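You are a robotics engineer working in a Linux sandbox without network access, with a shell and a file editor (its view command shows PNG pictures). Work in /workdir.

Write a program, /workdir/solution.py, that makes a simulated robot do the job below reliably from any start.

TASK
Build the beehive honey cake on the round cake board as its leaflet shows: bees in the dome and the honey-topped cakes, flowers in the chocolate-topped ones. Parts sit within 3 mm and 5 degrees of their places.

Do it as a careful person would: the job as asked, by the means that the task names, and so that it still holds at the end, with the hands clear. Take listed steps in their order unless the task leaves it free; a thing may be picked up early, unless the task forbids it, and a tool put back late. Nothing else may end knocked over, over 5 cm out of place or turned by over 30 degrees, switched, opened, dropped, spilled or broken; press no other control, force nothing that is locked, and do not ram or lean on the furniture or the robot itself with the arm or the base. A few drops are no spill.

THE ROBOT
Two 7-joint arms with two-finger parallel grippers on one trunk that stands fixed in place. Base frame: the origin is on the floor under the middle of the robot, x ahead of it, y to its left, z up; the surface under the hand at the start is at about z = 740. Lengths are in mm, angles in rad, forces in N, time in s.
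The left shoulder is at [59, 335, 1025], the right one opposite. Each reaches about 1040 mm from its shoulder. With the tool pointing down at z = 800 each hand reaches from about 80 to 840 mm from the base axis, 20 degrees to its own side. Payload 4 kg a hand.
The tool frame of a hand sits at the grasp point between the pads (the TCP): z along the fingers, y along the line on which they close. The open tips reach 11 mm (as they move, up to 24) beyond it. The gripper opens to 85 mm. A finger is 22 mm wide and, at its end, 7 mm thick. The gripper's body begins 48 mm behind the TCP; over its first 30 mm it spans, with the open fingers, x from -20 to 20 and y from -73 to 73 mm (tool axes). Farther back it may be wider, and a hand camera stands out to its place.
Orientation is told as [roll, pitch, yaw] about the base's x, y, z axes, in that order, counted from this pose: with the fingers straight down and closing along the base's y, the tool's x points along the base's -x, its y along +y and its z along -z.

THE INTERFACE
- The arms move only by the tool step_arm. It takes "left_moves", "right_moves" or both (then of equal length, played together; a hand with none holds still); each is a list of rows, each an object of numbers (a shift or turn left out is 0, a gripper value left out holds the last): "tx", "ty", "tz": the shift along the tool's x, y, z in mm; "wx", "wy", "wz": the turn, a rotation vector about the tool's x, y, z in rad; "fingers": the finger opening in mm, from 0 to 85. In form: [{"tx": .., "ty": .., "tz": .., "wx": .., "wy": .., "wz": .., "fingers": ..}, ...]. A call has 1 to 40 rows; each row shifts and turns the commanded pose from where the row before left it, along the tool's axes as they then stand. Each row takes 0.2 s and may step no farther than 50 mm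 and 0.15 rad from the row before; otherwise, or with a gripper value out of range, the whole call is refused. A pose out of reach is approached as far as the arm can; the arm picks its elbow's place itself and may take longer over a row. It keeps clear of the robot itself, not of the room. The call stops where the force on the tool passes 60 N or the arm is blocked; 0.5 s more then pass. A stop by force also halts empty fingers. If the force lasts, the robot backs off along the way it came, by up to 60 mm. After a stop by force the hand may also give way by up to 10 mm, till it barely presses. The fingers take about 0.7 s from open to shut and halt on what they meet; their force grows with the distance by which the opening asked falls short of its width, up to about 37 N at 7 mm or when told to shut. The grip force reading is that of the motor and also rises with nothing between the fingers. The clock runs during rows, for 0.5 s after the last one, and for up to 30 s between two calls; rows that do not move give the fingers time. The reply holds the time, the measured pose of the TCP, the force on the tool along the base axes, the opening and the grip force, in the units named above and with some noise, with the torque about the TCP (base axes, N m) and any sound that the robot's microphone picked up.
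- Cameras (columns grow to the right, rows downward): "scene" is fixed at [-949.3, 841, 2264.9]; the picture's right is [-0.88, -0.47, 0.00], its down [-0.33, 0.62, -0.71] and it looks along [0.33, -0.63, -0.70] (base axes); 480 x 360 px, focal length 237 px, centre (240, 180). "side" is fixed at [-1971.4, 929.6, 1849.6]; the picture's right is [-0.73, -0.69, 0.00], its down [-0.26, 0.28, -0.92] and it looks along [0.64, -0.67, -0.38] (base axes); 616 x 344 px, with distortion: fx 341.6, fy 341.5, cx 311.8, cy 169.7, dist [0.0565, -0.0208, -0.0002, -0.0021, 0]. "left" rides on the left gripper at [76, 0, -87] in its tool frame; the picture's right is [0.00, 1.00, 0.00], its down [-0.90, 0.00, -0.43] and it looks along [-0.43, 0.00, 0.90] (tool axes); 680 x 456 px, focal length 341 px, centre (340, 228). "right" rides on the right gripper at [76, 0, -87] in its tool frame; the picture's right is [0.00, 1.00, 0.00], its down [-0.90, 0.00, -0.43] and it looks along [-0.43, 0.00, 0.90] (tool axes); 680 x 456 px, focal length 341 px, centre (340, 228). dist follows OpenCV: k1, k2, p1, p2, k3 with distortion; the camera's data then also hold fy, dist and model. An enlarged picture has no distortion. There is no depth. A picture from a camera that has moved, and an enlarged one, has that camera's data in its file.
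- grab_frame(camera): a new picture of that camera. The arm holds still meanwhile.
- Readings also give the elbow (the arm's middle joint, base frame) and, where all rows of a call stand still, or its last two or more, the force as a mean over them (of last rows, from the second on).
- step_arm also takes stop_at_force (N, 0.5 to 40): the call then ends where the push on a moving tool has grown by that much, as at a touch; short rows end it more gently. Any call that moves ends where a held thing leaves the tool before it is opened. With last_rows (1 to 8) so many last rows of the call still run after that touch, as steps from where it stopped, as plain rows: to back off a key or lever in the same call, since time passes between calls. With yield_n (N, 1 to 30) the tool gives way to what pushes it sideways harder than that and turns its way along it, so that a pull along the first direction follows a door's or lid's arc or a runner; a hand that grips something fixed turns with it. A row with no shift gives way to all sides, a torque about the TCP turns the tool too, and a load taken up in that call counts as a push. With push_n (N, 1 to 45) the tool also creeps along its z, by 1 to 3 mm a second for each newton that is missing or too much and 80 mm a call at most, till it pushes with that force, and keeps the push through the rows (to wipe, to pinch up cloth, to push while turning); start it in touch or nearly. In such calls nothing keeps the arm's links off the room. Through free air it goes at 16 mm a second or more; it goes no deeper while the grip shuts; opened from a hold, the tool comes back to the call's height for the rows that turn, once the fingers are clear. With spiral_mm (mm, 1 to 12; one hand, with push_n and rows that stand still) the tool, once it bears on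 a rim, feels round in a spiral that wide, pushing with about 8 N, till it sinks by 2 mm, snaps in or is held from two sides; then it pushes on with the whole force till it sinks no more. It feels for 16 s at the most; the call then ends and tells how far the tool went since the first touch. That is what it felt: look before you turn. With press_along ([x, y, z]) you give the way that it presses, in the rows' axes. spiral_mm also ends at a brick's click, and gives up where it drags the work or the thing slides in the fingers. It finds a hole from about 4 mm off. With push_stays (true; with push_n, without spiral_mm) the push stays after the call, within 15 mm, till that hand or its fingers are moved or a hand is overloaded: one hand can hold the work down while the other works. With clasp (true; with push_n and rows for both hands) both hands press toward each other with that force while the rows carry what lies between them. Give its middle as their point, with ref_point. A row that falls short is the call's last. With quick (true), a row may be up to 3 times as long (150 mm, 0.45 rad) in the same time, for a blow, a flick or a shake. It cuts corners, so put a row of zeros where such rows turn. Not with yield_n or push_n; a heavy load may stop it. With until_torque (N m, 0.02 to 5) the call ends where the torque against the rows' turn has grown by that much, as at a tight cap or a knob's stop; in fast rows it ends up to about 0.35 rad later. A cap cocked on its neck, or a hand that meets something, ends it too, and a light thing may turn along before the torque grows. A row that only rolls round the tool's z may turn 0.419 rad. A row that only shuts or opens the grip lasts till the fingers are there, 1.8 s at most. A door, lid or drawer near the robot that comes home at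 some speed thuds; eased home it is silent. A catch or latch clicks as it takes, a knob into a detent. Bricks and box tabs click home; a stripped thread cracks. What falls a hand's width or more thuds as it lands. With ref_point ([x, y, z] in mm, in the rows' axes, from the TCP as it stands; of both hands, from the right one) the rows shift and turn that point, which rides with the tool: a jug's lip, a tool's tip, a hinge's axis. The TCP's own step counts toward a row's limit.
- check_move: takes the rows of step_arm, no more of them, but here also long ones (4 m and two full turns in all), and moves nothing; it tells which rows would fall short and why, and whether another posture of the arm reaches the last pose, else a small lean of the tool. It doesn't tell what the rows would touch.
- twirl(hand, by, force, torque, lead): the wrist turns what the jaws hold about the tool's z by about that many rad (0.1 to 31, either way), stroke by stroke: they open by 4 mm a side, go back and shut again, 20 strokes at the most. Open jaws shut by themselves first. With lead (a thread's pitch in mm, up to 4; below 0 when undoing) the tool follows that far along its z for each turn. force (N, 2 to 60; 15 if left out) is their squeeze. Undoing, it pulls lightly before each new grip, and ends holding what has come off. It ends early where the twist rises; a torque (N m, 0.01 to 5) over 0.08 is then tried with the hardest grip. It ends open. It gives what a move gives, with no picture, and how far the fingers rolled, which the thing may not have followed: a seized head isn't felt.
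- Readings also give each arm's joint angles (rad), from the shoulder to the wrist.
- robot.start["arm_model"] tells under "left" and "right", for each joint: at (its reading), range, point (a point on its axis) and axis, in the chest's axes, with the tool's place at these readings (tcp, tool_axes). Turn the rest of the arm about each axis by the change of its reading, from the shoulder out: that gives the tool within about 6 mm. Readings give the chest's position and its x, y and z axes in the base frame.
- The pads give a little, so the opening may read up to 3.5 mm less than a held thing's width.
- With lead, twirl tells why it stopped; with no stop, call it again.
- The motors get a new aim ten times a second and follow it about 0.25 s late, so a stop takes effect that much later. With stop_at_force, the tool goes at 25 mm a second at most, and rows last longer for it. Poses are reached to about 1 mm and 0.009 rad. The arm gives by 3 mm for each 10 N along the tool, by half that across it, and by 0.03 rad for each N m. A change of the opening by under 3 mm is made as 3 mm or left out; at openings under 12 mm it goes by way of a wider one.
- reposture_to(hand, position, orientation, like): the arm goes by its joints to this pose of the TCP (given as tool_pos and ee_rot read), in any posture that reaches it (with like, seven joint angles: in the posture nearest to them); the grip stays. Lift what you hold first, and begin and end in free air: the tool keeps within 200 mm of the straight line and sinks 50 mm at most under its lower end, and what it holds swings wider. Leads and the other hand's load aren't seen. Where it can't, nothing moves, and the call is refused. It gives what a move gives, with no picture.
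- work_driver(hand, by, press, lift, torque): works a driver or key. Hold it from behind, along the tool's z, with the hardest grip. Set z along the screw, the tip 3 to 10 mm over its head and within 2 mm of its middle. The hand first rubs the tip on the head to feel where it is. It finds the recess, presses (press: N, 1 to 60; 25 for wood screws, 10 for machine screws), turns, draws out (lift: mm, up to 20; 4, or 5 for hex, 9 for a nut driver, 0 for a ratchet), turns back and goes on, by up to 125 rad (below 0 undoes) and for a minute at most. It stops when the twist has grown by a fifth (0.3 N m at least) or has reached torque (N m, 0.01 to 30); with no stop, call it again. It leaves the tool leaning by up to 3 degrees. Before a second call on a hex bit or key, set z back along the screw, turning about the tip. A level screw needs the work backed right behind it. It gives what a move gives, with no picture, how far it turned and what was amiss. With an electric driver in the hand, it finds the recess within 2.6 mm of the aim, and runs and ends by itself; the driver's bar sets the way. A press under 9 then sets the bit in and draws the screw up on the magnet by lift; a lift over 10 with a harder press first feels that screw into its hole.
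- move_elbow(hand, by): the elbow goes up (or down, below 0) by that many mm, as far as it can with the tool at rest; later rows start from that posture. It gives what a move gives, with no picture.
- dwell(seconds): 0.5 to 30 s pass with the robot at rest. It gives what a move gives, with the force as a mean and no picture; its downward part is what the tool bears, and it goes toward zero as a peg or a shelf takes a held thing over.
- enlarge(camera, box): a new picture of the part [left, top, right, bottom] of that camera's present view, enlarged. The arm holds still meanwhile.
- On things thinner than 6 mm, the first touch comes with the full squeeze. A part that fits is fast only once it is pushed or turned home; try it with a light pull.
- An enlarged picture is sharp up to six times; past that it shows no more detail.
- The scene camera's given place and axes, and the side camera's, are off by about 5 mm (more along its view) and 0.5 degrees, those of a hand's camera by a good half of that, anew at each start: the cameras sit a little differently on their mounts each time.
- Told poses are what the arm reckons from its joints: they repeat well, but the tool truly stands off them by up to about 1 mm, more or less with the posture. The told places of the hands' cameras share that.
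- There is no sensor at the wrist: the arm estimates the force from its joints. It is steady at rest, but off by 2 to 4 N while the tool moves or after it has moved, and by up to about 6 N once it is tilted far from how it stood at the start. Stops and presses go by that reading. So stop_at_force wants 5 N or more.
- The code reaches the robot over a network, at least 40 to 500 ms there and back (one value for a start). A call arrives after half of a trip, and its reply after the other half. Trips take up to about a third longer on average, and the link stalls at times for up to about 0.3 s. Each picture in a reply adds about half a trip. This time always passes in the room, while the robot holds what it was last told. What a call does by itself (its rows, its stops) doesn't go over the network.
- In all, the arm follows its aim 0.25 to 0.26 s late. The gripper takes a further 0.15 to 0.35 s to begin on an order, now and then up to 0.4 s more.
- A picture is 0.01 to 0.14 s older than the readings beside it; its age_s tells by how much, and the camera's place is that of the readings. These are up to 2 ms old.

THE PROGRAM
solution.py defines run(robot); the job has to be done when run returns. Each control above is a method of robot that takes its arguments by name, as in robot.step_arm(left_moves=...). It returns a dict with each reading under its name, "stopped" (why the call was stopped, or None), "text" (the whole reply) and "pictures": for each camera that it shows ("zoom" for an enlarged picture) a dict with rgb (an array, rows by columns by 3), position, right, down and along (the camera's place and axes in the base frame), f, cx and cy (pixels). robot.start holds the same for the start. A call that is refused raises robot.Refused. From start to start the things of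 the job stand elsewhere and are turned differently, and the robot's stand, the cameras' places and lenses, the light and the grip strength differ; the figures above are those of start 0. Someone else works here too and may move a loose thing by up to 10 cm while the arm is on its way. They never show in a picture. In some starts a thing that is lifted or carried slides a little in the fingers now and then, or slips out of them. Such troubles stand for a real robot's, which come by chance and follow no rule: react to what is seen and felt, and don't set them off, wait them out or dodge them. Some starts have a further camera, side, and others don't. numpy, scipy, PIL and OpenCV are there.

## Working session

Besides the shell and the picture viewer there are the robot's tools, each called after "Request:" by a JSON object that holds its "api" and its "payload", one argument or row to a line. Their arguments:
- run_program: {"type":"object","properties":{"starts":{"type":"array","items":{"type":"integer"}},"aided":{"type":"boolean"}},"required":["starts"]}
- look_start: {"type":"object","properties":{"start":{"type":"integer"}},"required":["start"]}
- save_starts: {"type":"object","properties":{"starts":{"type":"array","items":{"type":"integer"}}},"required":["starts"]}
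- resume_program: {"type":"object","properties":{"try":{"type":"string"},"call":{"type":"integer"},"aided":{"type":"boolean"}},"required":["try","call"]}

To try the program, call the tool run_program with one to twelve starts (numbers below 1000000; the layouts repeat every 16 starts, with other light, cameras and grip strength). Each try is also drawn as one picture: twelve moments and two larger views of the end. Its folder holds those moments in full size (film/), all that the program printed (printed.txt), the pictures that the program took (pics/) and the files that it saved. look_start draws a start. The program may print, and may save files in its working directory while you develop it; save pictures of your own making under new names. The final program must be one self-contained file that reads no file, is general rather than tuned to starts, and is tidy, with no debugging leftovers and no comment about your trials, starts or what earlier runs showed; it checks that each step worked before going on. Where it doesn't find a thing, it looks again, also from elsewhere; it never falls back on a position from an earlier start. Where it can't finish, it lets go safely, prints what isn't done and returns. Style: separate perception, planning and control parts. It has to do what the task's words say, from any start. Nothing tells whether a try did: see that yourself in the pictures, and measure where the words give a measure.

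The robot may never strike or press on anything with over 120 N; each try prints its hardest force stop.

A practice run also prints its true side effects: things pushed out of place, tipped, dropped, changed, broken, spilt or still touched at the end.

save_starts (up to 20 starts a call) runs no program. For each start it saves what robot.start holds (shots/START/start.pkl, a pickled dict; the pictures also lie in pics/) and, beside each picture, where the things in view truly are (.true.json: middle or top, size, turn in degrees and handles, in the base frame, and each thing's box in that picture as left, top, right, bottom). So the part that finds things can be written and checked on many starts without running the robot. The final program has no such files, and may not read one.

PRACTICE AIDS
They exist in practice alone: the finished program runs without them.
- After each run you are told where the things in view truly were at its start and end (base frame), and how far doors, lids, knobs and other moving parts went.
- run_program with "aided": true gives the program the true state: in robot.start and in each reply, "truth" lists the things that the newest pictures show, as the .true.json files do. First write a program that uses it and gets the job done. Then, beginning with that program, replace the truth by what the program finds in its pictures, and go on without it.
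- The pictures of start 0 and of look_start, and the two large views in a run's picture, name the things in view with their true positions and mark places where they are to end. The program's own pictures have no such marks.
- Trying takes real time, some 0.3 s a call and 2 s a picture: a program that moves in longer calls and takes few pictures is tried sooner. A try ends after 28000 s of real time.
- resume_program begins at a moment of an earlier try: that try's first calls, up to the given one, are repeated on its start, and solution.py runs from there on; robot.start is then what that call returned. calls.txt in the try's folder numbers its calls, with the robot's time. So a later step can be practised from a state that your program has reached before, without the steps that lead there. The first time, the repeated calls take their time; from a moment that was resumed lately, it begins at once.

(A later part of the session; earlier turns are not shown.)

View /workdir/view/a.png

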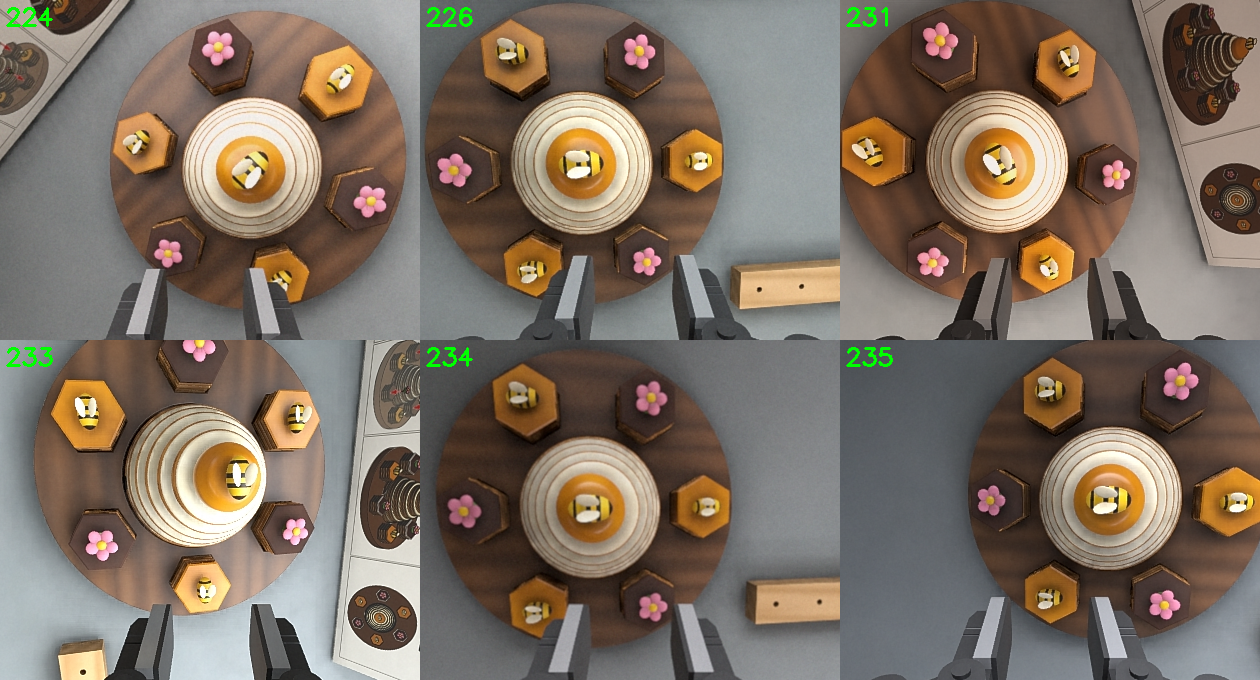

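```bash
cd /workdir && ls && ls runs 2>/dev/null | tail -20; cat dev/l.sh; dev/l.sh 037_start233 0 9000 'INSPECT|STUDY|PLAN|MISHAP' | cut -c1-220 | head -150
```

```text
bak
build.py
dev
old
pics
runs
shots
solution.py
src
start0
tools_overview.py
view
033_start212
033_start213
033_start214
033_start216
034_start209
034_start213
034_start43
034_start47
035_start209
035_start213
035_start47
035_start99
036_start43
036_start47
037_start224
037_start226
037_start231
037_start233
037_start234
037_start235
#!/bin/bash
# dev/l.sh RUN from_time to_time [grep]
awk -v a=$2 -v b=$3 '$1>=a && $1<=b' runs/$1/log.txt | grep -E "${4:-.}" | sed -E 's/\[ +/[/g; s/ +\]/]/g; s/  +/ /g; s/true yaw/Y/; s/ seen [0-9.]+//; s/([0-9]\.[0-9])[0-9]([] ])/\1\2/g; s/\.( |\])/\1/g; s/\.0( |\]|$)/\1/g'
 160 c88 PLAN doorway layer [403 487 740] 0s left cost 0.8 w41.8 lean 0 az -8 cam- > goal lean 0 az -15 cam-
 196 c107 PLAN widest plain layer [614 391 740] 0s left cost 0.1 w35.3 lean 0 az -0 cam- > goal lean 0 az -15 cam-
 222 c124 PLAN wide layer [855 495 740] 0s left cost 1.6 w17.1 lean 20 az 15 cam^ > goal lean 20 az 30 cam^
 250 c141 PLAN medium layer [431 342 740] 0s left cost 0.7 w17 lean 0 az 0 cam- > goal lean 0 az -15 cam-
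 274 c157 MISHAP the medium layer isn't where it was
 280 c161 STUDY p71 0s medium la [657 144 808] [656.7 144 808] yaw -14.9 tilt 0 q 0.9 
 280 c161 PLAN medium layer [657 144 808] 0s left cost 0.1 w17 lean 0 az -45 cam- > goal lean 0 az -15 cam-
 304 c178 PLAN narrow layer [792 -358 740] 0s right cost 0.6 w74 lean 26 az -45 cam^ > goal lean 26 az 30 cam^
 335 c194 PLAN solid layer [807 -146 740] 0s right cost 0.6 w58 lean 26 az -15 cam^ > goal lean 26 az 45 cam^
 360 c209 PLAN dome [777 -241 740] 0s right cost 0.6 w40 lean 26 az -45 cam^ > goal lean 26 az 45 cam^
 385 c224 PLAN honey-topped cake [622 -49 740] 0s left cost 1 w44 lean 0 az -23 cam- > goal lean 0 az -0 cam-
 425 c244 PLAN honey-topped cake [697 -168 740] 0s right cost 0.8 w44 lean 15 az 40 cam^ > goal lean 15 az 60 cam^
 458 c261 PLAN honey-topped cake [464 -120 740] 0s left cost 0.8 w44 lean 0 az -63 cam- > goal lean 0 az 0 cam-
 494 c279 PLAN chocolate-topped cake [701 -88 740] 0s left cost 3 w44 lean 15 az -14 cam^ > goal lean 15 az 0 cam^
 518 c294 PLAN chocolate-topped cake [466 30 740] 0s left cost 0.4 w44 lean 0 az -61 cam- > goal lean 0 az 60 cam-
 549 c310 PLAN chocolate-topped cake [918 -140 740] 0s right cost 2.1 w44 lean 42 az 42 cam^ > goal lean 42 az 0 cam^
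 588 c330 PLAN sugar bee [632 -234 747] 24s right cost 10.6 w22.8 lean 0 az -29 cam- > table lean 0 az 106 cam-
 638 c345 PLAN sugar bee [440 139 747] 3s right cost 6.9 w22.7 lean 35 az 106 camv > hold lean 56 az 98 cam^
 674 c362 PLAN sugar bee [655 60 798] 0s left cost 0.3 w22.9 lean 0 az -74 cam- > goal lean 0 az -0 cam-
 707 c379 PLAN sugar bee [458 -204 747] 3s right cost 7.5 w22.7 lean 42 az 79 camv > hold lean 52 az 98 cam^
 745 c397 PLAN sugar bee [655 60 798] 0s left cost 0.8 w22.9 lean 0 az -74 cam- > goal lean 0 az -0 cam-
 789 c419 PLAN sugar bee [686 -302 747] 2s right cost 7.3 w22.8 lean 35 az -90 camv > hold lean 53 az -5 cam^
 826 c437 PLAN sugar bee [577 196 798] 0s left cost 1.2 w13.6 lean 0 az 90 cam- > goal lean 0 az -90 cam-
 866 c457 PLAN sugar bee [608 -315 747] 4s left cost 8.4 w22.8 lean 48 az -15 cam^ > hold lean 42 az -96 camv
 906 c477 PLAN sugar bee [577 196 798] 0s left cost 0.6 w22.9 lean 0 az 91 cam- > goal lean 1 az -0 cam-
 936 c495 PLAN sugar flower [656 -399 768] 0s right cost 1.6 w22.2 lean 35 az -83 cam^ > goal lean 36 az 72 cam^
 972 c514 PLAN sugar flower [643 -117 768] 0s left cost 0.9 w22.2 lean 15 az -26 cam^ > goal lean 16 az -103 cam^
1011 c532 PLAN sugar flower [781 -21 768] 0s left cost 1.3 w22.2 lean 26 az -39 cam^ > goal lean 25 az 38 cam^
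1071 c570 INSPECT !0.4/1.1 1.6/0 !10.1/0 !9.8/0 0.4/0 0.6/0 0.8/0 1.1/1 0.4/0 0.7/0.6 0.9/0.5 0.7/0.3 0.9/0.7 0.4/1.2 0.1/2.1 0.2/0.9 0.0/2 0.5/0.3 0.5/0.2 0.3/0.5
1081 c574 STUDY p200 0s doorway l [656 150 760] [656.4 150.9 760] yaw -90.8 tilt 0 q 0.9 
1088 c578 STUDY p202 1s wide laye [664 157 792] [663.6 156.3 792] yaw 15.2 tilt 0 q 0.7 
1098 c582 STUDY p204 0s medium la [663 156 808] [655.2 149.9 808] yaw 15.2 tilt 0 q 0.9 
1098 c582 PLAN sugar bee [648 143 884] 1s None
1103 c583 PLAN sugar bee [648 143 884] 1s None
1103 c583 PLAN sugar bee [648 143 884] 1s None
1103 c583 PLAN sugar bee [733 196 798] 3s left cost 9.1 w22 lean 15 az -16 cam^ > hold lean 14 az 67 cam^
1134 c598 PLAN sugar bee [734 196 798] 1s left cost 3.5 w22.9 lean 62 az -89 cam^ > goal lean 28 az 135 camv
1169 c616 MISHAP the sugar bee isn't where it was
1181 c620 STUDY p216 0s sugar bee [440 137 747] [439.6 137.6 747] yaw 52.1 tilt 91.4 q 0.9 
1181 c620 PLAN honey-topped cake [733 196 760] 34s None
1216 c621 PLAN honey-topped cake [733 196 760] 28s None
1216 c621 PLAN sugar flower [655 240 802] 0s left cost 2.7 w22.9 lean 62 az -90 cam^ > goal lean 10 az 135 camv
1275 c638 MISHAP the sugar flower isn't where it was
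1285 c642 STUDY p223 0s sugar flo [461 3 750] [460.8 2.7 750] yaw -56.4 tilt 71.8 q 0.9 
1285 c642 PLAN chocolate-topped cake [655 240 760] 0s left cost 0.4 w44 lean 0 az -59 cam- > goal lean 0 az -53 cam-
1314 c657 PLAN sugar bee [648 143 884] 1s left cost 7.8 w13.6 lean 15 az -89 cam^ > hold lean 14 az -2 cam^
1319 c659 MISHAP it lies otherwise than it seemed
1319 c659 PLAN sugar bee [656 150 884] 3s left cost 8.7 w17.4 lean 15 az -53 cam^ > hold lean 14 az 34 cam^
1355 c679 PLAN sugar bee [734 196 798] 0s left cost 3.5 w22.9 lean 62 az -89 cam^ > goal lean 28 az 134 camv
1391 c699 MISHAP the sugar bee isn't where it was
1402 c703 STUDY p241 0s sugar bee [378 58 747] [378.2 58 747] yaw 51.4 tilt 89.6 q 0.9 
1402 c703 PLAN dome [648 144 856] 1s left cost 0 w40 lean 0 az -15 cam- > goal lean 0 az -60 cam-
1407 c705 MISHAP it lies otherwise than it seemed
1407 c705 PLAN dome [656 150 856] 1s left cost 0.1 w40 lean 0 az 15 cam- > goal lean 0 az -53 cam-
1434 c721 PLAN solid layer [648 145 840] 1s left cost 0.3 w58 lean 15 az -15 cam^ > goal lean 15 az -30 cam^
1438 c723 MISHAP it lies otherwise than it seemed
1438 c723 PLAN solid layer [655 151 840] 1s left cost 0.3 w58 lean 15 az -45 cam^ > goal lean 15 az -38 cam^
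1464 c739 PLAN narrow layer [648 144 824] 1s left cost 0.3 w74 lean 15 az 0 cam^ > goal lean 15 az -53 cam^
1468 c741 MISHAP it lies otherwise than it seemed
1468 c741 PLAN narrow layer [656 150 824] 1s left cost 0.3 w74 lean 15 az -30 cam^ > goal lean 15 az -60 cam^
1497 c759 PLAN medium layer [655 150 808] 0s left cost 0.1 w17 lean 0 az -15 cam- > goal lean 0 az -8 cam-
1525 c777 PLAN wide layer [664 156 792] 1s left cost 1.1 w26.4 lean 0 az -15 cam- > goal lean 0 az -8 cam-
1551 c794 PLAN widest plain layer [658 151 776] 0s left cost 1.6 w35.3 lean 0 az -15 cam- > goal lean 0 az 22 cam-
1590 c817 PLAN doorway layer [656 150 760] 0s left cost 0 w41.8 lean 0 az -14 cam- > goal lean 0 az 7 cam-
1628 c841 PLAN doorway layer [700 420 740] 0s left cost 0 w41.8 lean 0 az 6 cam- > goal lean 0 az -15 cam-
1661 c860 PLAN widest plain layer [380 420 740] 0s left cost 1.6 w35.3 lean 0 az 8 cam- > goal lean 0 az -15 cam-
1696 c881 PLAN wide layer [400 260 740] 0s left cost 1.1 w26.4 lean 0 az -8 cam- > goal lean 0 az -15 cam-
1725 c900 PLAN medium layer [540 360 740] 0s left cost 0.1 w17 lean 0 az 8 cam- > goal lean 0 az -15 cam-
1756 c921 PLAN narrow layer [379 -280 740] 0s left cost 0.3 w74 lean 15 az -60 cam^ > goal lean 15 az -30 cam^
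1788 c940 PLAN solid layer [660 -60 740] 0s left cost 0.3 w58 lean 15 az -38 cam^ > goal lean 15 az -15 cam^
1816 c958 PLAN dome [441 -180 740] 0s left cost 0 w40 lean 0 az -52 cam- > goal lean 0 az -15 cam-
1847 c977 PLAN chocolate-topped cake [420 -81 740] 0s left cost 0.4 w44 lean 0 az -53 cam- > goal lean 0 az 60 cam-
1879 c995 PLAN sugar bee [378 58 747] 1s left cost 7.4 w22.7 lean 35 az 134 camv > hold lean 55 az -82 cam^
1914 c1013 PLAN sugar bee [734 195 798] 0s left cost 1.2 w13.6 lean 0 az 15 cam- > goal lean 0 az -90 cam-
1943 c1029 PLAN sugar bee [440 138 747] 3s left cost 8.9 w22.7 lean 42 az 134 camv > hold lean 49 az -83 cam^
1977 c1047 PLAN sugar bee [734 194 798] 0s left cost 1.9 w13.6 lean 0 az 15 cam- > goal lean 0 az -90 cam-
2004 c1063 PLAN sugar flower [461 3 750] 0s right cost 2.3 w22.2 lean 15 az 141 camv > goal lean 57 az -1 cam^
2072 c1104 INSPECT 0.6/1.8 0.6/0 0.7/0 0.2/0 0.3/0 0.5/0 1.2/0 1.0/0.1 0.4/0.1 0.7/0.4 0.5/0.1 0.4/0 0.3/0.4 0.5/0.6 0.3/1.7 0.2/1.2 0.1/1.9 0.5/0.4 0.2/0.2 0.3/0.5
```

```bash
cd /workdir && cat src/50_job.py
```

```text
# ======================================================================================
# The job
# ======================================================================================

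AIMED_AT = 1.8, 3.5 * DEGREE         # a part that was just put farther off than this is set again
TOLERATED = 2.7, 4.5 * DEGREE        # the task's tolerance, less that of a measurement
BEARABLE = 4.0, 10 * DEGREE          # work goes on atop a part that seems no farther off than this
ATTEMPTS, ROUNDS = 14, 8

# Stations of the survey: rows of (x, z, forward lean), and each arm's y.
SURVEY_ROWS = (440, 1030, 0), (640, 1150, 0.7), (610, 1030, 0.12), (740, 1030, 0.55)
SURVEY_COLUMNS = {"right": (-400, -80), "left": (470, 170)}
SURVEY_SHIFTS = (0, 0, 0), (-30, -60, 20), (-30, 60, 20)


class Job:
    def __init__(self, robot):
        self.hands, self.places = Hands(robot), leaflet()
        self.world, self.survey_shifts = self.hands.world, itertools.cycle(SURVEY_SHIFTS)

    @property
    def board(self):
        return next(iter(self.world.all_of(BOARD)), None)

    def wake(self):
        """Sends the arms to their sides, and measures where their cameras sit. The pads are
        seen against one background after another, until they fit well."""
        for arm in self.hands.arms:
            views = arm.look_at_pads()
            for ahead in (0, 80, 160):
                with suppress(Mishap):
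                    arm.go_home()
                    if ahead:
                        arm.move(shifted(arm.home, ahead * X), 30)
                views = views[-2:] + arm.look_at_pads()
                fit = fit_pads(views)
                if fit.quality > SURE - 0.05:
                    break
            arm.camera.mount = inv(fit.pose) @ arm.camera.mount
            with suppress(Mishap):
                arm.go_home()

    def survey(self):
        """Looks the whole table over, in pairs of pictures, for what is missing of the kit and
        for what is in the way. Each survey looks from other places than the one before."""
        views, pairs, world, shift = [], [], self.world, next(self.survey_shifts)
        for arm in self.hands.arms:
            for row, (x, z, lean) in enumerate(SURVEY_ROWS):
                turn = spin(-lean * Y) @ spin(TAU / 2 * Z) @ POINTING_DOWN
                for y in SURVEY_COLUMNS[arm.side][::(-1) ** row]:
                    with suppress(Mishap):
                        self.hands.travel(arm, frame(np.add((x, y, z), shift), turn), 0)
                        first = arm.look()
                        if z < 1100:
                            views.append(first)
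                        arm.move(shifted(arm.aim, 40 * Y), 41)
                        pairs.append((first.monochrome(), arm.look().monochrome()))
        world.things += detect(views, KINDS, world.things)
        clouds = [stereo_points(*pair, world.things) for pair in pairs]
        world.set_clutter(pillars(np.vstack([np.empty((0, 3)), *clouds])))
        for kind in PARTS:
            while world.lacks(kind) and self.follow_up(stray := Thing(kind, np.eye(4)), views):
                world.things.append(stray)

    def study(self, thing, pose):
        """Looks for a thing near a pose, closely and from two sides. Tells whether it is there."""
        guess, others, views = replace(thing, pose=pose), self.world.besides(thing), []
        eyes = [guess.position + 70 * way + (-back, 0, 180 + thing.kind.radius)
                for back in (0, 70, 140) for way in heading(around(6) + TAU / 4)]
        eyes.sort(key=lambda eye: round(sum(other.hides(guess.hull, eye).mean()
                                            for other in others), 1))
        with suppress(Mishap):
            for _ in range(2):
                views.append(self.hands.go_and_look(guess.position, eyes, guess.hull, 22))
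                eyes = [eye for eye in eyes if norm(eye - views[0].eye) > 110]
        fit = len(views) == 2 and examine(views, guess, others)
        alike = [other for other in others if not other.lost
                 and (other.kind is thing.kind or other.kind.tumbles and thing.kind.tumbles)]
        if not fit or any(overlap(Thing(thing.kind, fit.pose), other) for other in alike):
            return False
        self.world.correct(thing, fit.pose)
        self.world.set_clutter(thing.disown(self.world.tops))
        thing.base, thing.studied, thing.lost = self.world.under(thing), False, False
        return True

    def follow_up(self, thing, views):
        """Studies each spot where the views may show the thing; what was always there is no
        fallen cake. Tells whether it was found."""
        kind, tried = thing.kind, []
        for view in views:
            for pose in sightings(view, thing, self.world.besides(thing)):
                fallen = kind.tumbles and tilt_of(pose) > 2 * DEGREE
                if fallen and self.world.is_furnished(apply(pose, kind.middle)):
                    continue
                if at_hand(pose) and all(norm(pose[:3, 3] - point) > 8 for point in tried):
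                    tried.append(pose[:3, 3])
                    if self.study(thing, pose):
                        return True
        return False

    def search(self, thing):
        """Finds a lost thing again: where it lay, then from above round there.
        If it is nowhere near, it is forgotten."""
        def views(middle):
            for target in [middle, *(middle + 110 * heading(around(4)))]:
                eyes = [target + (-back, 0, 300) for back in (0, 100, 200)]
                with suppress(Mishap):
                    yield self.hands.go_and_look(target, eyes)

        in_the_air = thing.position[2] > thing.floor + 35
        if not (not in_the_air and self.study(thing, thing.pose)
                or self.follow_up(thing, views(np.r_[thing.position[:2], TABLE]))):
            self.world.forget(thing)

    def find_doorway(self, ring):
        """Looks at the ring's side from one way after another, to learn how it is turned.
        A doorway that no view shows is taken to be in the part that was not seen."""
        unseen, bearing = np.ones(360), yaw_of(ring.pose) - TAU / 4
        for _ in range(5):
            eyes = [ring.position + out * heading(bearing + aside) + up * Z
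                    for aside in (0, 0.35, -0.35, 0.7, -0.7)
                    for out, up in ((190, 190), (150, 170), (230, 270))]
            try:
                view = self.hands.go_and_look(ring.position, eyes, ring.hull)
            except Mishap:
                break
            if not self.hands.measure(view, ring):
                raise Lost(ring)
            darkness = doorway_darkness(view.screened(ring, self.world.things), ring)
            unseen[np.isfinite(darkness)] = 0
            best = np.argmax(np.nan_to_num(darkness))
            whole = np.isfinite(darkness[[best - 2, best - 358]]).all()
            ring.studied = whole and darkness[best] > 0.4
            if not darkness[best] > 0.25:
                best = np.argmax(sum(np.roll(unseen, by) * (90 - abs(by)) for by in range(-45, 46)))
            bearing = best * DEGREE
            if ring.studied:
                break
        ring.pose = ring.pose @ level(0 * Z, bearing + TAU / 4 - yaw_of(ring.pose))

    def is_filled(self, place, limits=TOLERATED):
        part = place.part
        return (part in self.world.things and not part.lost
                and part.base is (place.below.part if place.below else self.board)
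                and part.base is not None and (part.studied or part.kind is not DOORWAY)
                and np.less(misplacement(place, self.board), limits).all())

    def recover(self):
        """Gets the hand clear, checks what it holds, and finds whatever is lost."""
        hands = self.hands
        hands.back_off()
        if hands.load:
            with suppress(Lost):
                hands.check_load(hands.active.look(hands.load_hull()))
        if hands.load and any(thing.lost for thing in self.world.things):
            hands.lay_down()
        for thing in list(self.world.things):
            if thing.lost and thing in self.world.things:
                self.search(thing)

    def bring(self, part, goals, done):
        """Moves a part toward the goal sites, transfer by transfer, until it is seen to be done."""
        hands, made, failed = self.hands, [], []
        for _ in range(ATTEMPTS):
            step = None
            try:
                self.recover()
                if part not in self.world.things or not goals():
                    break
                if part.kind is DOORWAY and not part.studied and not hands.load:
                    self.find_doorway(part)
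                if not hands.load and done():
                    return True
                sites, grip = goals(), (hands.active, hands.grasp) if hands.load else None
                step = plan_step(self.world, hands.arms, part, sites, grip, made, failed)
                if step:
                    if not hands.load:
                        hands.take(part, step)
                    hands.put(step, AIMED_AT if step.site in sites else np.inf)
                    made.append(step)
                elif hands.load:
                    hands.lay_down()
                elif not hands.active.at_home:
                    hands.park()
                else:
                    break
            except Mishap as mishap:
                print(f"{part.kind.name}: {mishap}")
                if step:
                    failed.append(step)
        self.free_hand()
        return False

    def set_aside(self, part):
        """Lays a part on a free spot of the table, after whatever rests on it."""
        start = part.position

        def goals():
            return [site for site in table_sites(self.world, part)
                    if flat_distance(site.poses[0][:3, 3], start) > 80]

        def done():
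            return part.base is None and flat_distance(part.position, start) > 60

        loads = self.world.resting_on(part)
        return all(map(self.set_aside, loads)) and self.bring(part, goals, done)

    def dig_out(self, part):
        """Sets a part aside, and first as many of its neighbours as that takes."""
        return self.set_aside(part) or any(
            part in self.world.things and self.set_aside(other) and self.set_aside(part)
            for other in self.world.neighbours(part))

    def fill(self, place):
        """Brings a part to the place: any that is free, after taking away what lies on it or in
        the place. Tells whether one is seen to sit there."""
        world = self.world

        def goals():
            ready = self.board and (not place.below or self.is_filled(place.below, BEARABLE))
            return [goal_site(place, self.board)] if ready else []

        def bring():
            in_the_way = [thing for site in goals() for thing in world.taking_up(place.part, site)]
            return (all(map(self.set_aside, world.resting_on(place.part) + in_the_way))
                    and self.bring(place.part, goals, lambda: self.is_filled(place, AIMED_AT))
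                    or self.is_filled(place))

        taken = [other.part for other in self.places
                 if other is not place and self.is_filled(other, BEARABLE)]
        parts = [part for part in world.all_of(place.kind) if part not in taken]
        parts.sort(key=lambda part: (part is place.part, bool(part.base), world.room_around(part)),
                   reverse=True)
        for place.part in parts:
            if bring():
                return True
        return bool(parts and goals()) and self.dig_out(place.part) and bring()

    def inspect(self):
        """Looks at the board and at each thing on it once more; last, from high up, at the hive."""
        hands, board = self.hands, self.board
        for foot in (place for place in self.places[::-1] if not place.below):
            stack = [place for place in self.places if flat_distance(place.point, foot.point) < 1]
            top = stack[-1].part.top
            eyes = [top + (-back, 0, up) for up in (170, 220) for back in (0, 60, 120)]
            if not hands.measure(hands.go_and_look(top, eyes), board):
                raise Lost(board)
            view = hands.active.look(np.vstack([place.part.hull for place in stack]))
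            for place in stack:
                if place.kind.tip and len(stack) > 2:
                    view = hands.active.look(place.part.hull)
                place.part.lost = not (hands.measure(view, place.part) and self.is_filled(place))

    def free_hand(self):
        with suppress(Mishap):
            self.hands.back_off()
            if self.hands.load:
                self.hands.lay_down()

    def open_places(self):
        return [place for place in self.places if not self.is_filled(place)]

    def attend(self, place):
        """Finds what is lost and fills the place if it is open, after a survey if the board or
        a part of its kind is missing. Tells whether the place is filled."""
        with suppress(Mishap):
            self.recover()
        if self.is_filled(place):
            return True
        if self.world.lacks(BOARD) or self.world.lacks(place.kind):
            self.survey()
        return self.fill(place)

    def build(self):
        """Fills the places in their order, then checks them all; what is amiss is done again."""
        self.wake()
        for _ in range(ROUNDS):
            if all(map(self.attend, self.places)):
                with suppress(Mishap):
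                    self.inspect()
                    self.recover()
                    if not self.open_places():
                        return

    def finish(self):
        """Lets go, takes the hands away and tells what isn't done."""
        self.free_hand()
        with suppress(Mishap):
            self.hands.park()
        undone = Counter(place.kind.name for place in self.open_places())
        if undone:
            print("Not in place:", ", ".join(f"{count} x {name}" for name, count in undone.items()))


def run(robot):
    job = Job(robot)
    try:
        job.build()
    finally:
        job.finish()
```

```bash
cd /workdir && dev/l.sh 037_start233 1040 1100 | cut -c1-220 | tail -50; cat src/27_track.py
```

```text
1042 c550 p185 board [655.9 149.9 766] yaw -89.6 tilt 0 q 0.8 d [0.5 0 0] 
1042 c551 p186 chocolate [576.6 104.3 760] yaw -30.3 tilt 0 q 1 d [-0.5 0.3 0] 
1042 c551 p186 sugar flo [576.9 104.5 802] yaw 126.2 tilt 0.5 q 0.9 d [-0.3 0.2 0] 
1046 c553 p187 board [656.1 149.8 766] yaw -90 tilt 0 q 0.9 d [0.2 -0.1 0] 
1046 c554 p188 chocolate [656.2 240.2 760] yaw 150.3 tilt 0 q 0.9 d [0.3 0 0] 
1046 c554 p188 sugar flo [656 239.7 802] yaw -90.1 tilt 0.2 q 0.9 d [-0.3 -0.1 0] 
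1052 c556 p189 board [655.1 149.8 766] yaw -90.1 tilt 0 q 0.6 d [-1.1 0 0] 
1052 c557 p190 chocolate [733.6 105 760] yaw 30.4 tilt 0 q 1 d [0.7 -0.3 0] 
1052 c557 p190 sugar flo [733.3 105.5 802] yaw -161.9 tilt 0.1 q 0.9 d [-0 0 0] 
1058 c559 p191 board [655.6 150.3 766] yaw -90.1 tilt 0 q 0.9 d [0.6 0.5 0] 
1058 c560 p192 honey-top [576.4 196.5 760] yaw 90.5 tilt 0 q 1 d [-0.2 -0.3 0] 
1058 c560 p192 sugar bee [576.4 196.5 798] yaw -88.6 tilt 1.3 q 0.9 d [0.1 0.1 0] 
1062 c562 p193 board [655.7 150.3 766] yaw -89.9 tilt 0 q 0.9 d [0.1 -0.1 0] 
1062 c563 p194 honey-top [655.5 59.5 760] yaw 30.1 tilt 0 q 1 d [-0.7 0.1 0] 
1062 c563 p194 sugar bee [655.5 59.3 798] yaw -90.2 tilt 0.8 q 0.9 d [0.5 -0.3 0] 
1067 c565 p195 board [655.7 149.5 766] yaw -89.9 tilt 0 q 0.5 d [0 -0.8 0] 
1067 c566 p196 honey-top [733.4 195.1 760] yaw 31.1 tilt 0 q 1 d [0 -0.7 0] 
1067 c566 p196 sugar bee [733.4 195 798] yaw -88.3 tilt 1.4 q 0.9 d [0.2 0.4 0] 
1071 c568 p197 board [655.7 149.9 766] yaw -89.8 tilt 0 q 0.6 d [-0.1 0.4 0] 
1071 c569 p198 doorway l NONE 
1071 c569 p198 widest pl [657.2 150.1 776] yaw -14.8 tilt 0 q 0.5 d [1.6 0.5 0] 
1071 c569 p198 wide laye [664 155.7 792] yaw 15.2 tilt 0 q 0.9 d [6.4 5.5 0] 
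1071 c569 p198 medium la NONE 
1071 c569 p198 narrow la [656.1 149.9 824] yaw 75.2 tilt 0 q 1 d [-7.8 -6.3 0] 
1071 c569 p198 solid lay [655.8 150.5 840] yaw 60.2 tilt 0 q 1 d [-0.1 0.2 0] 
1071 c569 p198 dome [656.5 149.8 856] yaw 90.2 tilt 0 q 1 d [0.7 -0.4 0] 
1071 c570 p199 sugar bee [656.6 149.4 884] yaw -88.9 tilt 0.9 q 0.9 d [-0.2 0.1 0] 
1071 c570 INSPECT !0.4/1.1 1.6/0 !10.1/0 !9.8/0 0.4/0 0.6/0 0.8/0 1.1/1 0.4/0 0.7/0.6 0.9/0.5 0.7/0.3 0.9/0.7 0.4/1.2 0.1/2.1 0.2/0.9 0.0/2 0.5/0.3 0.5/0.2 0.3/0.5
1081 c574 p200 doorway l [656 150.9 760] yaw -90.8 tilt 0 q 0.9 d [0.1 1.3 0] 
1081 c574 STUDY p200 0s doorway l [656 150 760] [656.4 150.9 760] yaw -90.8 tilt 0 q 0.9 
1088 c578 p202 wide laye [661.6 153.6 792] yaw 15.2 tilt 0 q 0.5 d [-2.8 -3.3 0] 
1088 c578 p203 wide laye [663.5 156.4 792] yaw 15.2 tilt 0 q 0.9 d [-0.9 -0.5 0] 
1088 c578 STUDY p202 1s wide laye [664 157 792] [663.6 156.3 792] yaw 15.2 tilt 0 q 0.7 
1098 c582 p204 medium la NONE 
1098 c582 p205 medium la [655.2 150 808] yaw 15.2 tilt 0 q 0.9 d [-7.9 -6.5 0] 
1098 c582 STUDY p204 0s medium la [663 156 808] [655.2 149.9 808] yaw 15.2 tilt 0 q 0.9 
1098 c582 PLAN sugar bee [648 143 884] 1s None
def leeway(thing):
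    """The stiffness of a guess at a known thing, by what it rests on."""
    if not thing.in_hole:
        return resting(thing.kind)
    return slack((0.7, 0.7, 0.5), (0.015, 0.015, 0.3), lever=thing.base.top - thing.position)


def credible(fit, thing):
    """Whether a fit is good enough to be the thing. Little shows of a laden board, and a thing
    that may lie anyhow has to fit better than one that is seated."""
    loose = not (thing.in_hole or thing.base and not thing.kind.tip)
    return fit.seen > 0.15 and fit.quality > LIKELY + (-0.1 if thing.kind is BOARD else 0.1 * loose)


def likeliest(fits, margin=0.06):
    """The best of fits that come in the order of their likelihood: a later one has to be better
    by the margin, and none is asked for after an exact one."""
    best = None
    for fit in fits:
        if not best or fit.quality > best.quality + margin:
            best = fit
        if best.quality > EXACT:
            break
    return best


def track(view, thing, things, earlier=()):
    """Fits a thing that still rests as it did, near where it is believed to be, in this view and
    any earlier ones that agree with it. Gives None if it isn't there."""
    kind, view, guess, tied = thing.kind, view.screened(thing, things), thing.pose, leeway(thing)

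    def fits():
        yield refine([view], kind.shape, guess, tied)
        if not earlier:
            turns = kind.shows_yaw and kind in PARTS
            poses = [frame(thing.position, spin(yaw * Z) @ guess[:3, :3])
                     for yaw in around(24)[:24 // kind.folds + 1 if turns else 1]]
            yield locate(view, kind.shape, poses, 10, tied, keep=3)

    fit = likeliest(fits())
    if not credible(fit, thing):
        return None
    if earlier:
        joint = (refine([view, *earlier], kind.shape, pose, tied, (1.5, 1.2, 0.8, 0.7))
                 for pose in (guess, fit.pose))
        fit = likeliest([likeliest(joint, 0), fit], 0.12)
        fit = fit._replace(pose=shifted(fit.pose, (guess - fit.pose)[2, 3] * Z))
    return fit._replace(pose=settled(kind, fit.pose, guess[2, 3]))


def shows_no_hole(view, kind, pose):
    """Whether the view shows a blank face where a small cake in this pose would have its hole."""
    face = apply(pose, lathe(*((radius, kind.height - 0.5) for radius in range(1, 7)), sides=12))
    return (kind.tumbles and unit(view.eye - face[0]) @ pose[:3, 2] > 0.2 and view.shows(face).all()
            and np.log(sample(view.tones, view.project(face)[None])[..., BRIGHT]).std() < 0.1)


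def any_lie(view, kind, point):
    """The best fit of a thing whose middle is near the point, however it leans."""
    spacing, most = (0.5, 2.7) if kind.tip else (0.2, 0.7)
    tilts = [*np.arange(0, most, spacing), *((TAU / 4, TAU / 2) if kind.tumbles else ())]
    spins = around(round(12 / kind.folds)) / kind.folds if kind.shows_yaw else [0]
    turns = [spin(way * Z) @ spin(tilt * Y) @ spin((yaw - way * (not kind.tumbles)) * Z)
             for tilt in tilts for way in around(max(1, round(TAU * np.sin(tilt) / spacing)))
             for yaw in spins]
    poses = [frame(point - turn @ kind.middle, turn) for turn in turns]
    loose = slack((8,) * 3, (0.3,) * 3)
    fit = locate(view, kind.shape, poses, 8 + kind.radius / 3, loose, keep=8)
    if kind is not BEE:
        return fit
    rolled = [fit.pose @ frame(rotation=spin(roll * X)) for roll in around(24)]
    return likeliest([fit, locate(view, kind.shape, rolled, 3, loose, keep=4)], 0)


def triangulate(first, second, kind, pose):
    """The fit to both views of a thing that the first shows in this pose, at any distance."""
    along, across = (unit(pose[:3, 3] - view.eye) for view in (first, second))
    rough = locate(second, kind.shape, [pose], 15, slack((0.3,) * 3, (0.01,) * 3),
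                   plane=unit(across - along * (along @ across)))
    fit = refine([first, second], kind.shape, rough.pose, unbound(kind, pose),
                 (4, 3, 2, 1.5, 1, 0.7))
    return fit._replace(quality=fit.quality * min(1, 2 * fit.seen))


def examine(views, thing, things):
    """Fits a thing near where it is believed to be, however it lies, to two views from different
    sides. Gives None if it isn't there."""
    kind, views = thing.kind, [view.screened(thing, things) for view in views]

    def fits():
        for view in views:
            rough = track(view, thing, things) or thing
            fit = refine(views, kind.shape, rough.pose, leeway(thing))
            yield fit._replace(pose=settled(kind, fit.pose, thing.pose[2, 3]))
        if kind is not BOARD:
            yield triangulate(*views, kind, thing.pose)
            for first, second in (views, views[::-1]):
                lie = any_lie(first, kind, apply(thing.pose, kind.middle))
                yield triangulate(first, second, kind, lie.pose)

    fit = likeliest(fits())
    if any(shows_no_hole(view, kind, fit.pose) for view in views):
        fit = triangulate(*views, kind, upended(kind, fit.pose))
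    return fit if credible(fit, thing) else None


def colour_marks(view, kind, others):
    """Pixels at which the view shows a small part's colour where the other things don't account
    for it, or a bee's stripes; the plainest first."""
    red, green, blue = np.moveaxis(np.log(view.rgb / view.grey), -1, 0)
    span = max(2.0, 0.52 * kind.radius * view.focal / (view.eye[2] - TABLE))
    if kind is BEE:
        marks = np.float32((green - blue > 0.45) & (red - green < 0.34) & (green > 0))
        stripe = np.ones((int(span) | 1,) * 2)
        bridged = cv2.morphologyEx(marks * np.exp(green), cv2.MORPH_CLOSE, stripe)
        for other in others:
            if other.kind in PARTS:
                view.blank(marks, other.hull + 4 * unit(other.hull - other.hull.mean(0)))
        marks += 4 * np.maximum(0.75 * bridged - np.exp(green), 0)
    elif kind is FLOWER:
        marks = np.float32((red - green > 0.1) & (green - blue < -0.02) & (red > 0.3))
    else:
        marks = np.float32((red - green > 0.1) & (green - blue > 0.3) & (red > -0.1))
    for other in others:
        if other.kind is kind or kind.tumbles and other.kind is not BOARD:
            view.blank(marks, other.hull)
    marks = cv2.GaussianBlur(marks * view.clear, (0, 0), span)
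    marks -= 1.5 * cv2.GaussianBlur(marks, (0, 0), 3 * span)
    peaks = (marks > 0.05) & (marks == cv2.dilate(marks, np.ones((int(5 * span),) * 2)))
    return np.argwhere(peaks)[np.argsort(-marks[peaks]), ::-1]


def standing_sightings(view, thing, others):
    """Poses in which the view may show a thing upright, on the table or on another thing."""
    kind = thing.kind
    below = [other for other in others
             if kind is not BOARD and not other.kind.tip and view.shows(other.hull).any()]
    for floor in sorted({TABLE, *(round(other.top[2]) for other in below)}):
        bases = [other for other in below if round(other.top[2]) == floor]
        known = [other for other in others if other.top[2] > floor + 8 or other.kind is kind]
        for found in detect([view], [kind], known, floor):
            if not bases or any(flat_distance(base.position, found.position) < base.kind.radius
                                for base in bases):
                yield found.pose if kind.shows_yaw else level(found.position, yaw_of(thing.pose))


def sightings(view, thing, others):
    """Poses near which the view may show a lost thing, however it has fallen."""
    kind = thing.kind
    if not kind.tip:
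        yield from standing_sightings(view, thing, others)
    if kind.tip or kind.tumbles:
        for ray in view.rays(colour_marks(view, kind, others)[:3]):
            line = view.at_height(view.eye + ray, np.arange(TABLE + 160, TABLE, -2)[:, None])
            landed = [other.kind.shape.distance(other.pose, line) < (7 if kind.tip else 19)
                      for other in others]
            landed.append(line[:, 2] < TABLE + {BEE: 9, DOME: 11}.get(kind, 21))
            point = line[np.argmax(np.any(landed, axis=0))]
            fit = Fit(level(point), 1, 1) if kind.tip else any_lie(view, kind, point)
            if fit.quality > SURE:
                yield fit.pose


def track_held(view, kind, held):
    """The fit, in the tool frame, of a part last held at that pose; None if it isn't seen.
    Only a part that has plainly moved is sought where it may have slid to."""
    soft = not (kind.tip or kind.held_inside)
    width = max(2 * kind.radius, np.ptp(kind.shape.cloud @ held[1, :3]))
    share = np.clip(view.gap / width, 0.8, 1) if soft else 1
    shape, pose = kind.shape.pinched(inv(held), share), view.tool @ held
    pivot = view.tool @ frame(held[:3, 3] if kind.tip else (fingertip(view.gap) - 10) * Z)
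    stiffness = slack((1.5, 0.3, 0.3), (0.02, 0.06, 0.03), pivot[:3, :3], (pivot - pose)[:3, 3])
    if not kind.shows_yaw:
        stiffness = stiffness + slack((1e3,) * 3, (1e3, 1e3, 1e-3), pose[:3, :3])
    fit = refine([view], shape, pose, stiffness, (3, 2.5, 1.5, 1.0, 0.7, 0.7))
    stayed = within((2, 5 * DEGREE), kind, fit.pose, pose)
    if fit.quality < (EXACT if not stayed else SURE + 0.1 if kind.tip else SURE - 0.1):
        slid = [shifted(pivot @ frame(rotation=spin(turn * Y)) @ inv(pivot) @ pose, -sink * Z)
                for sink in (0, 3, 6) for turn in np.arange(-5, 6) * (0.25 if kind.tip else 0.1)]
        other = locate(view, shape, slid, 8, stiffness / 9, keep=4)
        if deviation(kind, other.pose, pose)[0] < 12:
            fit = likeliest([fit, other])
    return fit._replace(pose=inv(view.tool) @ fit.pose) if fit.quality > LIKELY else None


def doorway_darkness(view, ring):
    """For each degree round a ring, how much duller its side is there than to either side of
    it, as at the doorway; NaN where the view doesn't show that."""
    ways = heading(around(360))
    side = ring.position + 59 * ways + np.linspace(6, 11, 6)[:, None, None] * Z
    orange = sample(view.tones, view.project(side))[..., ORANGE].mean(0) / view.grey
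    shown = ((unit(view.eye - side[3]) * ways).sum(1) > 0.17) & view.shows(side[3])
    orange = np.where(shown, orange, np.nan)
    before, door, after = (np.mean([np.roll(orange, -step) for step in range(*span)], axis=0)
                           for span in ((-15, -8), (-8, 9), (9, 16)))
    return ((before + after) / 2 - door) / (np.maximum(before, after) + 0.05)
```

```bash
cd /workdir && cat src/44_hands.py
```

```text
class Hands:
    """Both arms in the world that they know. One works while the other rests at its side."""

    def __init__(self, robot):
        readings = dict(robot.start)
        self.arms = [Arm(robot, side, readings) for side in ("right", "left")]
        self.world = World()
        self.active = self.arms[0]
        self.load = self.grasp = None        # what the active arm holds, and how
        self.way_out = None                  # the height at which it is clear of the parts again

    def travel(self, arm, goal, gap=None):
        if arm is not self.active:
            self.park()
            self.active = arm
        if self.load:
            balls = laden_balls(self.load.kind, self.grasp)
        else:
            balls = np.vstack([hand_balls(arm.gap), hand_balls(arm.gap if gap is None else gap)])
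        found = route(self.world, arm.linkage, arm.joints, arm.aim, goal, balls, [self.load])
        if not found:
            raise Mishap("the arm has no free way")
        arm.follow(found[0], gap)
        if gap is not None and abs(arm.gap - min(gap, FULL_GAP)) > 3:
            arm.set_gap(gap)

    def park(self):
        arm = self.active
        if not arm.at_home:
            try:
                self.travel(arm, arm.home)
            except Mishap:
                back = unit(arm.home[:3, 3] - arm.aim[:3, 3]) * (100, 100, 0)
                arm.move(shifted(arm.aim, back + (arm.home[2, 3] - arm.aim[2, 3]) * Z))
        arm.go_home()

    def back_off(self):
        """Comes straight up from among the parts."""
        arm = self.active
        if self.way_out is not None and self.way_out > arm.aim[2, 3] + 8:
            arm.rise(self.way_out - arm.aim[2, 3])
        self.way_out = None

    def go_and_look(self, target, eyes, points=None, margin=12.0):
        """A view of the target from one of the eyes, the earlier ones preferred."""
        options = [(cost + (arm is not self.active), tool, arm) for arm in self.arms
                   for cost, tool in viewpoints(self.world, arm, target, eyes)]
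        for _, tool, arm in sorted(options, key=lambda option: option[0]):
            if route(self.world, arm.linkage, arm.joints, arm.aim, tool, hand_balls(arm.gap)):
                self.travel(arm, tool)
                return arm.look(points, margin)
        if not options or self.active.at_home:
            raise Mishap("there is no place to look from")
        self.park()
        return self.go_and_look(target, eyes, points, margin)

    def measure(self, view, thing, earlier=()):
        """Brings a thing's pose up to date from a view. Tells whether the view shows it."""
        fit = track(view, thing, self.world.things, earlier)
        if fit:
            self.world.correct(thing, fit.pose)
        return fit is not None

    def take(self, part, step):
        """Comes down on the part, looking twice on the way, grips it and lifts it."""
        arm, grasp, planned = step.arm, step.grasp, part.pose
        tool, views = planned @ grasp.tool, []
        self.travel(arm, shifted(tool, HOVER * Z), grasp.loose)
        self.way_out = arm.aim[2, 3]
        clear = part.hull[:, 2].max() + 6 - pad_bottom(tool, grasp.width)
        for _ in range(2):
            view = arm.look(part.hull, 16)
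            if not self.measure(view, part, views):
                raise Lost(part)
            views.append(view.screened(part, self.world.things))
            shift, turn = part.position - planned[:3, 3], spin_vector(part.pose @ inv(planned))
            if norm(shift) > 8 or norm(turn) > 0.3:
                raise Mishap("it lies otherwise than it seemed")
            tool = frame(planned[:3, 3] + shift * (1, 1, 0),
                         spin(turn * Z) @ planned[:3, :3]) @ grasp.tool
            arm.align(shifted(tool, clear * Z), 1.5 if len(views) == 1 else 0.8)
        arm.lower_to(tool[2, 3])
        if part.kind.held_inside:
            arm.spread(grasp.width)
        elif not arm.pinch(grasp.width - np.array(part.kind.squeezes), part.kind.grip):
            arm.set_gap(grasp.loose)
            raise Lost(part)
        held = inv(arm.pose) @ part.pose
        held[1, 3] = (inv(tool) @ part.pose)[1, 3]
        self.load, self.grasp = part, grasp._replace(tool=inv(held))
        part.base, part.studied = None, False
        self.back_off()
        if part.kind.held_inside or not arm.pinching:
            self.check_load(arm.look(self.load_hull()))

    def load_hull(self):
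        return apply(self.active.pose @ inv(self.grasp.tool), self.load.kind.shape.hull.vertices)

    def check_load(self, view):
        """Measures how the part sits in the fingers, where it may have slid."""
        part = self.load
        fit = track_held(view, part.kind, inv(self.grasp.tool))
        if not fit:
            if self.active.pinching or part.kind.held_inside:
                self.lay_down()
            else:
                self.let_go()
            raise Lost(part)
        part.pose, self.grasp = view.tool @ fit.pose, self.grasp._replace(tool=inv(fit.pose))

    def let_go(self):
        self.load.pose, self.load = self.active.pose @ inv(self.grasp.tool), None
        self.active.set_gap(self.grasp.loose)

    def put(self, step, limits):
        """Brings the held part over its site, looks at both twice, lowers it and lets go.
        It then has to be seen there, within the limits."""
        arm, part, site, pose = self.active, self.load, step.site, step.pose
        self.travel(arm, shifted(letting_go(site, pose, self.grasp), HOVER * Z))
        self.way_out, views, anchors = arm.aim[2, 3], [], site.anchors
        planned = {anchor: anchor.pose for anchor in anchors}
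        for play in (1.5, 0.5):
            view = arm.look(np.vstack([self.load_hull(), *(anchor.hull for anchor in anchors)]), 8)
            self.check_load(view)
            anchor = next((anchor for anchor in anchors if self.measure(view, anchor, views)), None)
            if anchor:
                views.append(view.screened(anchor, map(copy.copy, self.world.besides(anchor))))
                anchors, moved = [anchor], anchor.pose @ inv(planned[anchor])
                turn = spin(yaw_of(moved) * (anchor.kind is BOARD) * Z)
                pose = frame(apply(moved, step.pose[:3, 3]), turn @ step.pose[:3, :3])
            elif anchors and not views:
                raise Lost(anchors[0])
            clear = max(part.kind.tip - part.kind.seat, POCKET_DEPTH) + 4
            arm.align(shifted(pose @ self.grasp.tool, clear * Z), play)
        arm.lower_to(letting_go(site, pose, self.grasp)[2, 3])
        self.let_go()
        part.pose, part.base = pose, site.base
        self.back_off()
        view = arm.look(part.hull, 16)
        if (not self.measure(view, part) or not within(limits, part.kind, part.pose, pose)
                or shows_no_hole(view, part.kind, part.pose)):
            raise Lost(part)

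    def lay_down(self):
        """Lays the held part on a free spot of the table, however it sits in the fingers."""
        arm, part, hull = self.active, self.load, self.load_hull()
        lowest = min(hull[:, 2].min(), pad_bottom(arm.pose, arm.gap)) - PAD_LIFT
        hovers = [shifted(arm.aim, spot - (*hull.mean(0)[:2], lowest - HOVER))
                  for spot in self.world.free_spots(part, 6)]
        down = arm.aim[2, 3] + TABLE - lowest
        for hover in sorted(hovers, key=arm.linkage.strain):
            with suppress(Mishap):
                self.travel(arm, hover)
                break
        self.way_out, part.lost = arm.aim[2, 3], True
        for _ in range(2):
            with suppress(Mishap):
                arm.lower_to(down)
                break
        self.let_go()
        self.back_off()
```

```bash
cd /workdir && export OMP_NUM_THREADS=1 && cat dev/ev.py | head -30; python3 -m dev.ev 037_start233 2 197 198 202 203
```

```text
# python3 -m dev.ev RUN cols pics... : draw the recorded fits on the recorded pictures
from dev.v import *
def events(run): return pickle.load(open(f'runs/{run}/events.pkl','rb'))
def things_of(D):
    T=[Thing(KINDS[k],p,None,*s[:2]) for k,p,b,*s in D]
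    for t,(k,p,b,*s) in zip(T,D): t.base=None if b is None else T[b]
    return T
if __name__=='__main__':
    run=sys.argv[1];R=Run(run);E=events(run);c=int(sys.argv[2]);ims=[]
    for a in sys.argv[3:]:
        a=list(map(int,a.split('-')))
        for i in range(a[0],a[-1]+1):
            v=R[i];it=[]
            for e in E:
                if e['pic']!=i or os.environ.get('RAW'): continue
                if e['ev']=='track' and e['i'] is not None: k,p=e['things'][e['i']][:2];it.append((KINDS[k].shape,e['fit'][0] if e['fit'] else p,'%.2f'%e['fit'][1] if e['fit'] else 'NONE'))
                if e['ev']=='held': it.append(((k:=KINDS[e['kind']]).shape.pinched(inv(e['held']),1 if k.tip or k.held_inside else v.gap/2/k.radius),v.tool@(e['held'] if e['fit'] is None else e['fit']),'NONE' if e['fit'] is None else ''))
            ims.append(draw(v,it))
    montage(ims,'view/a.png',cols=c,w=min(680,1360//c))
```

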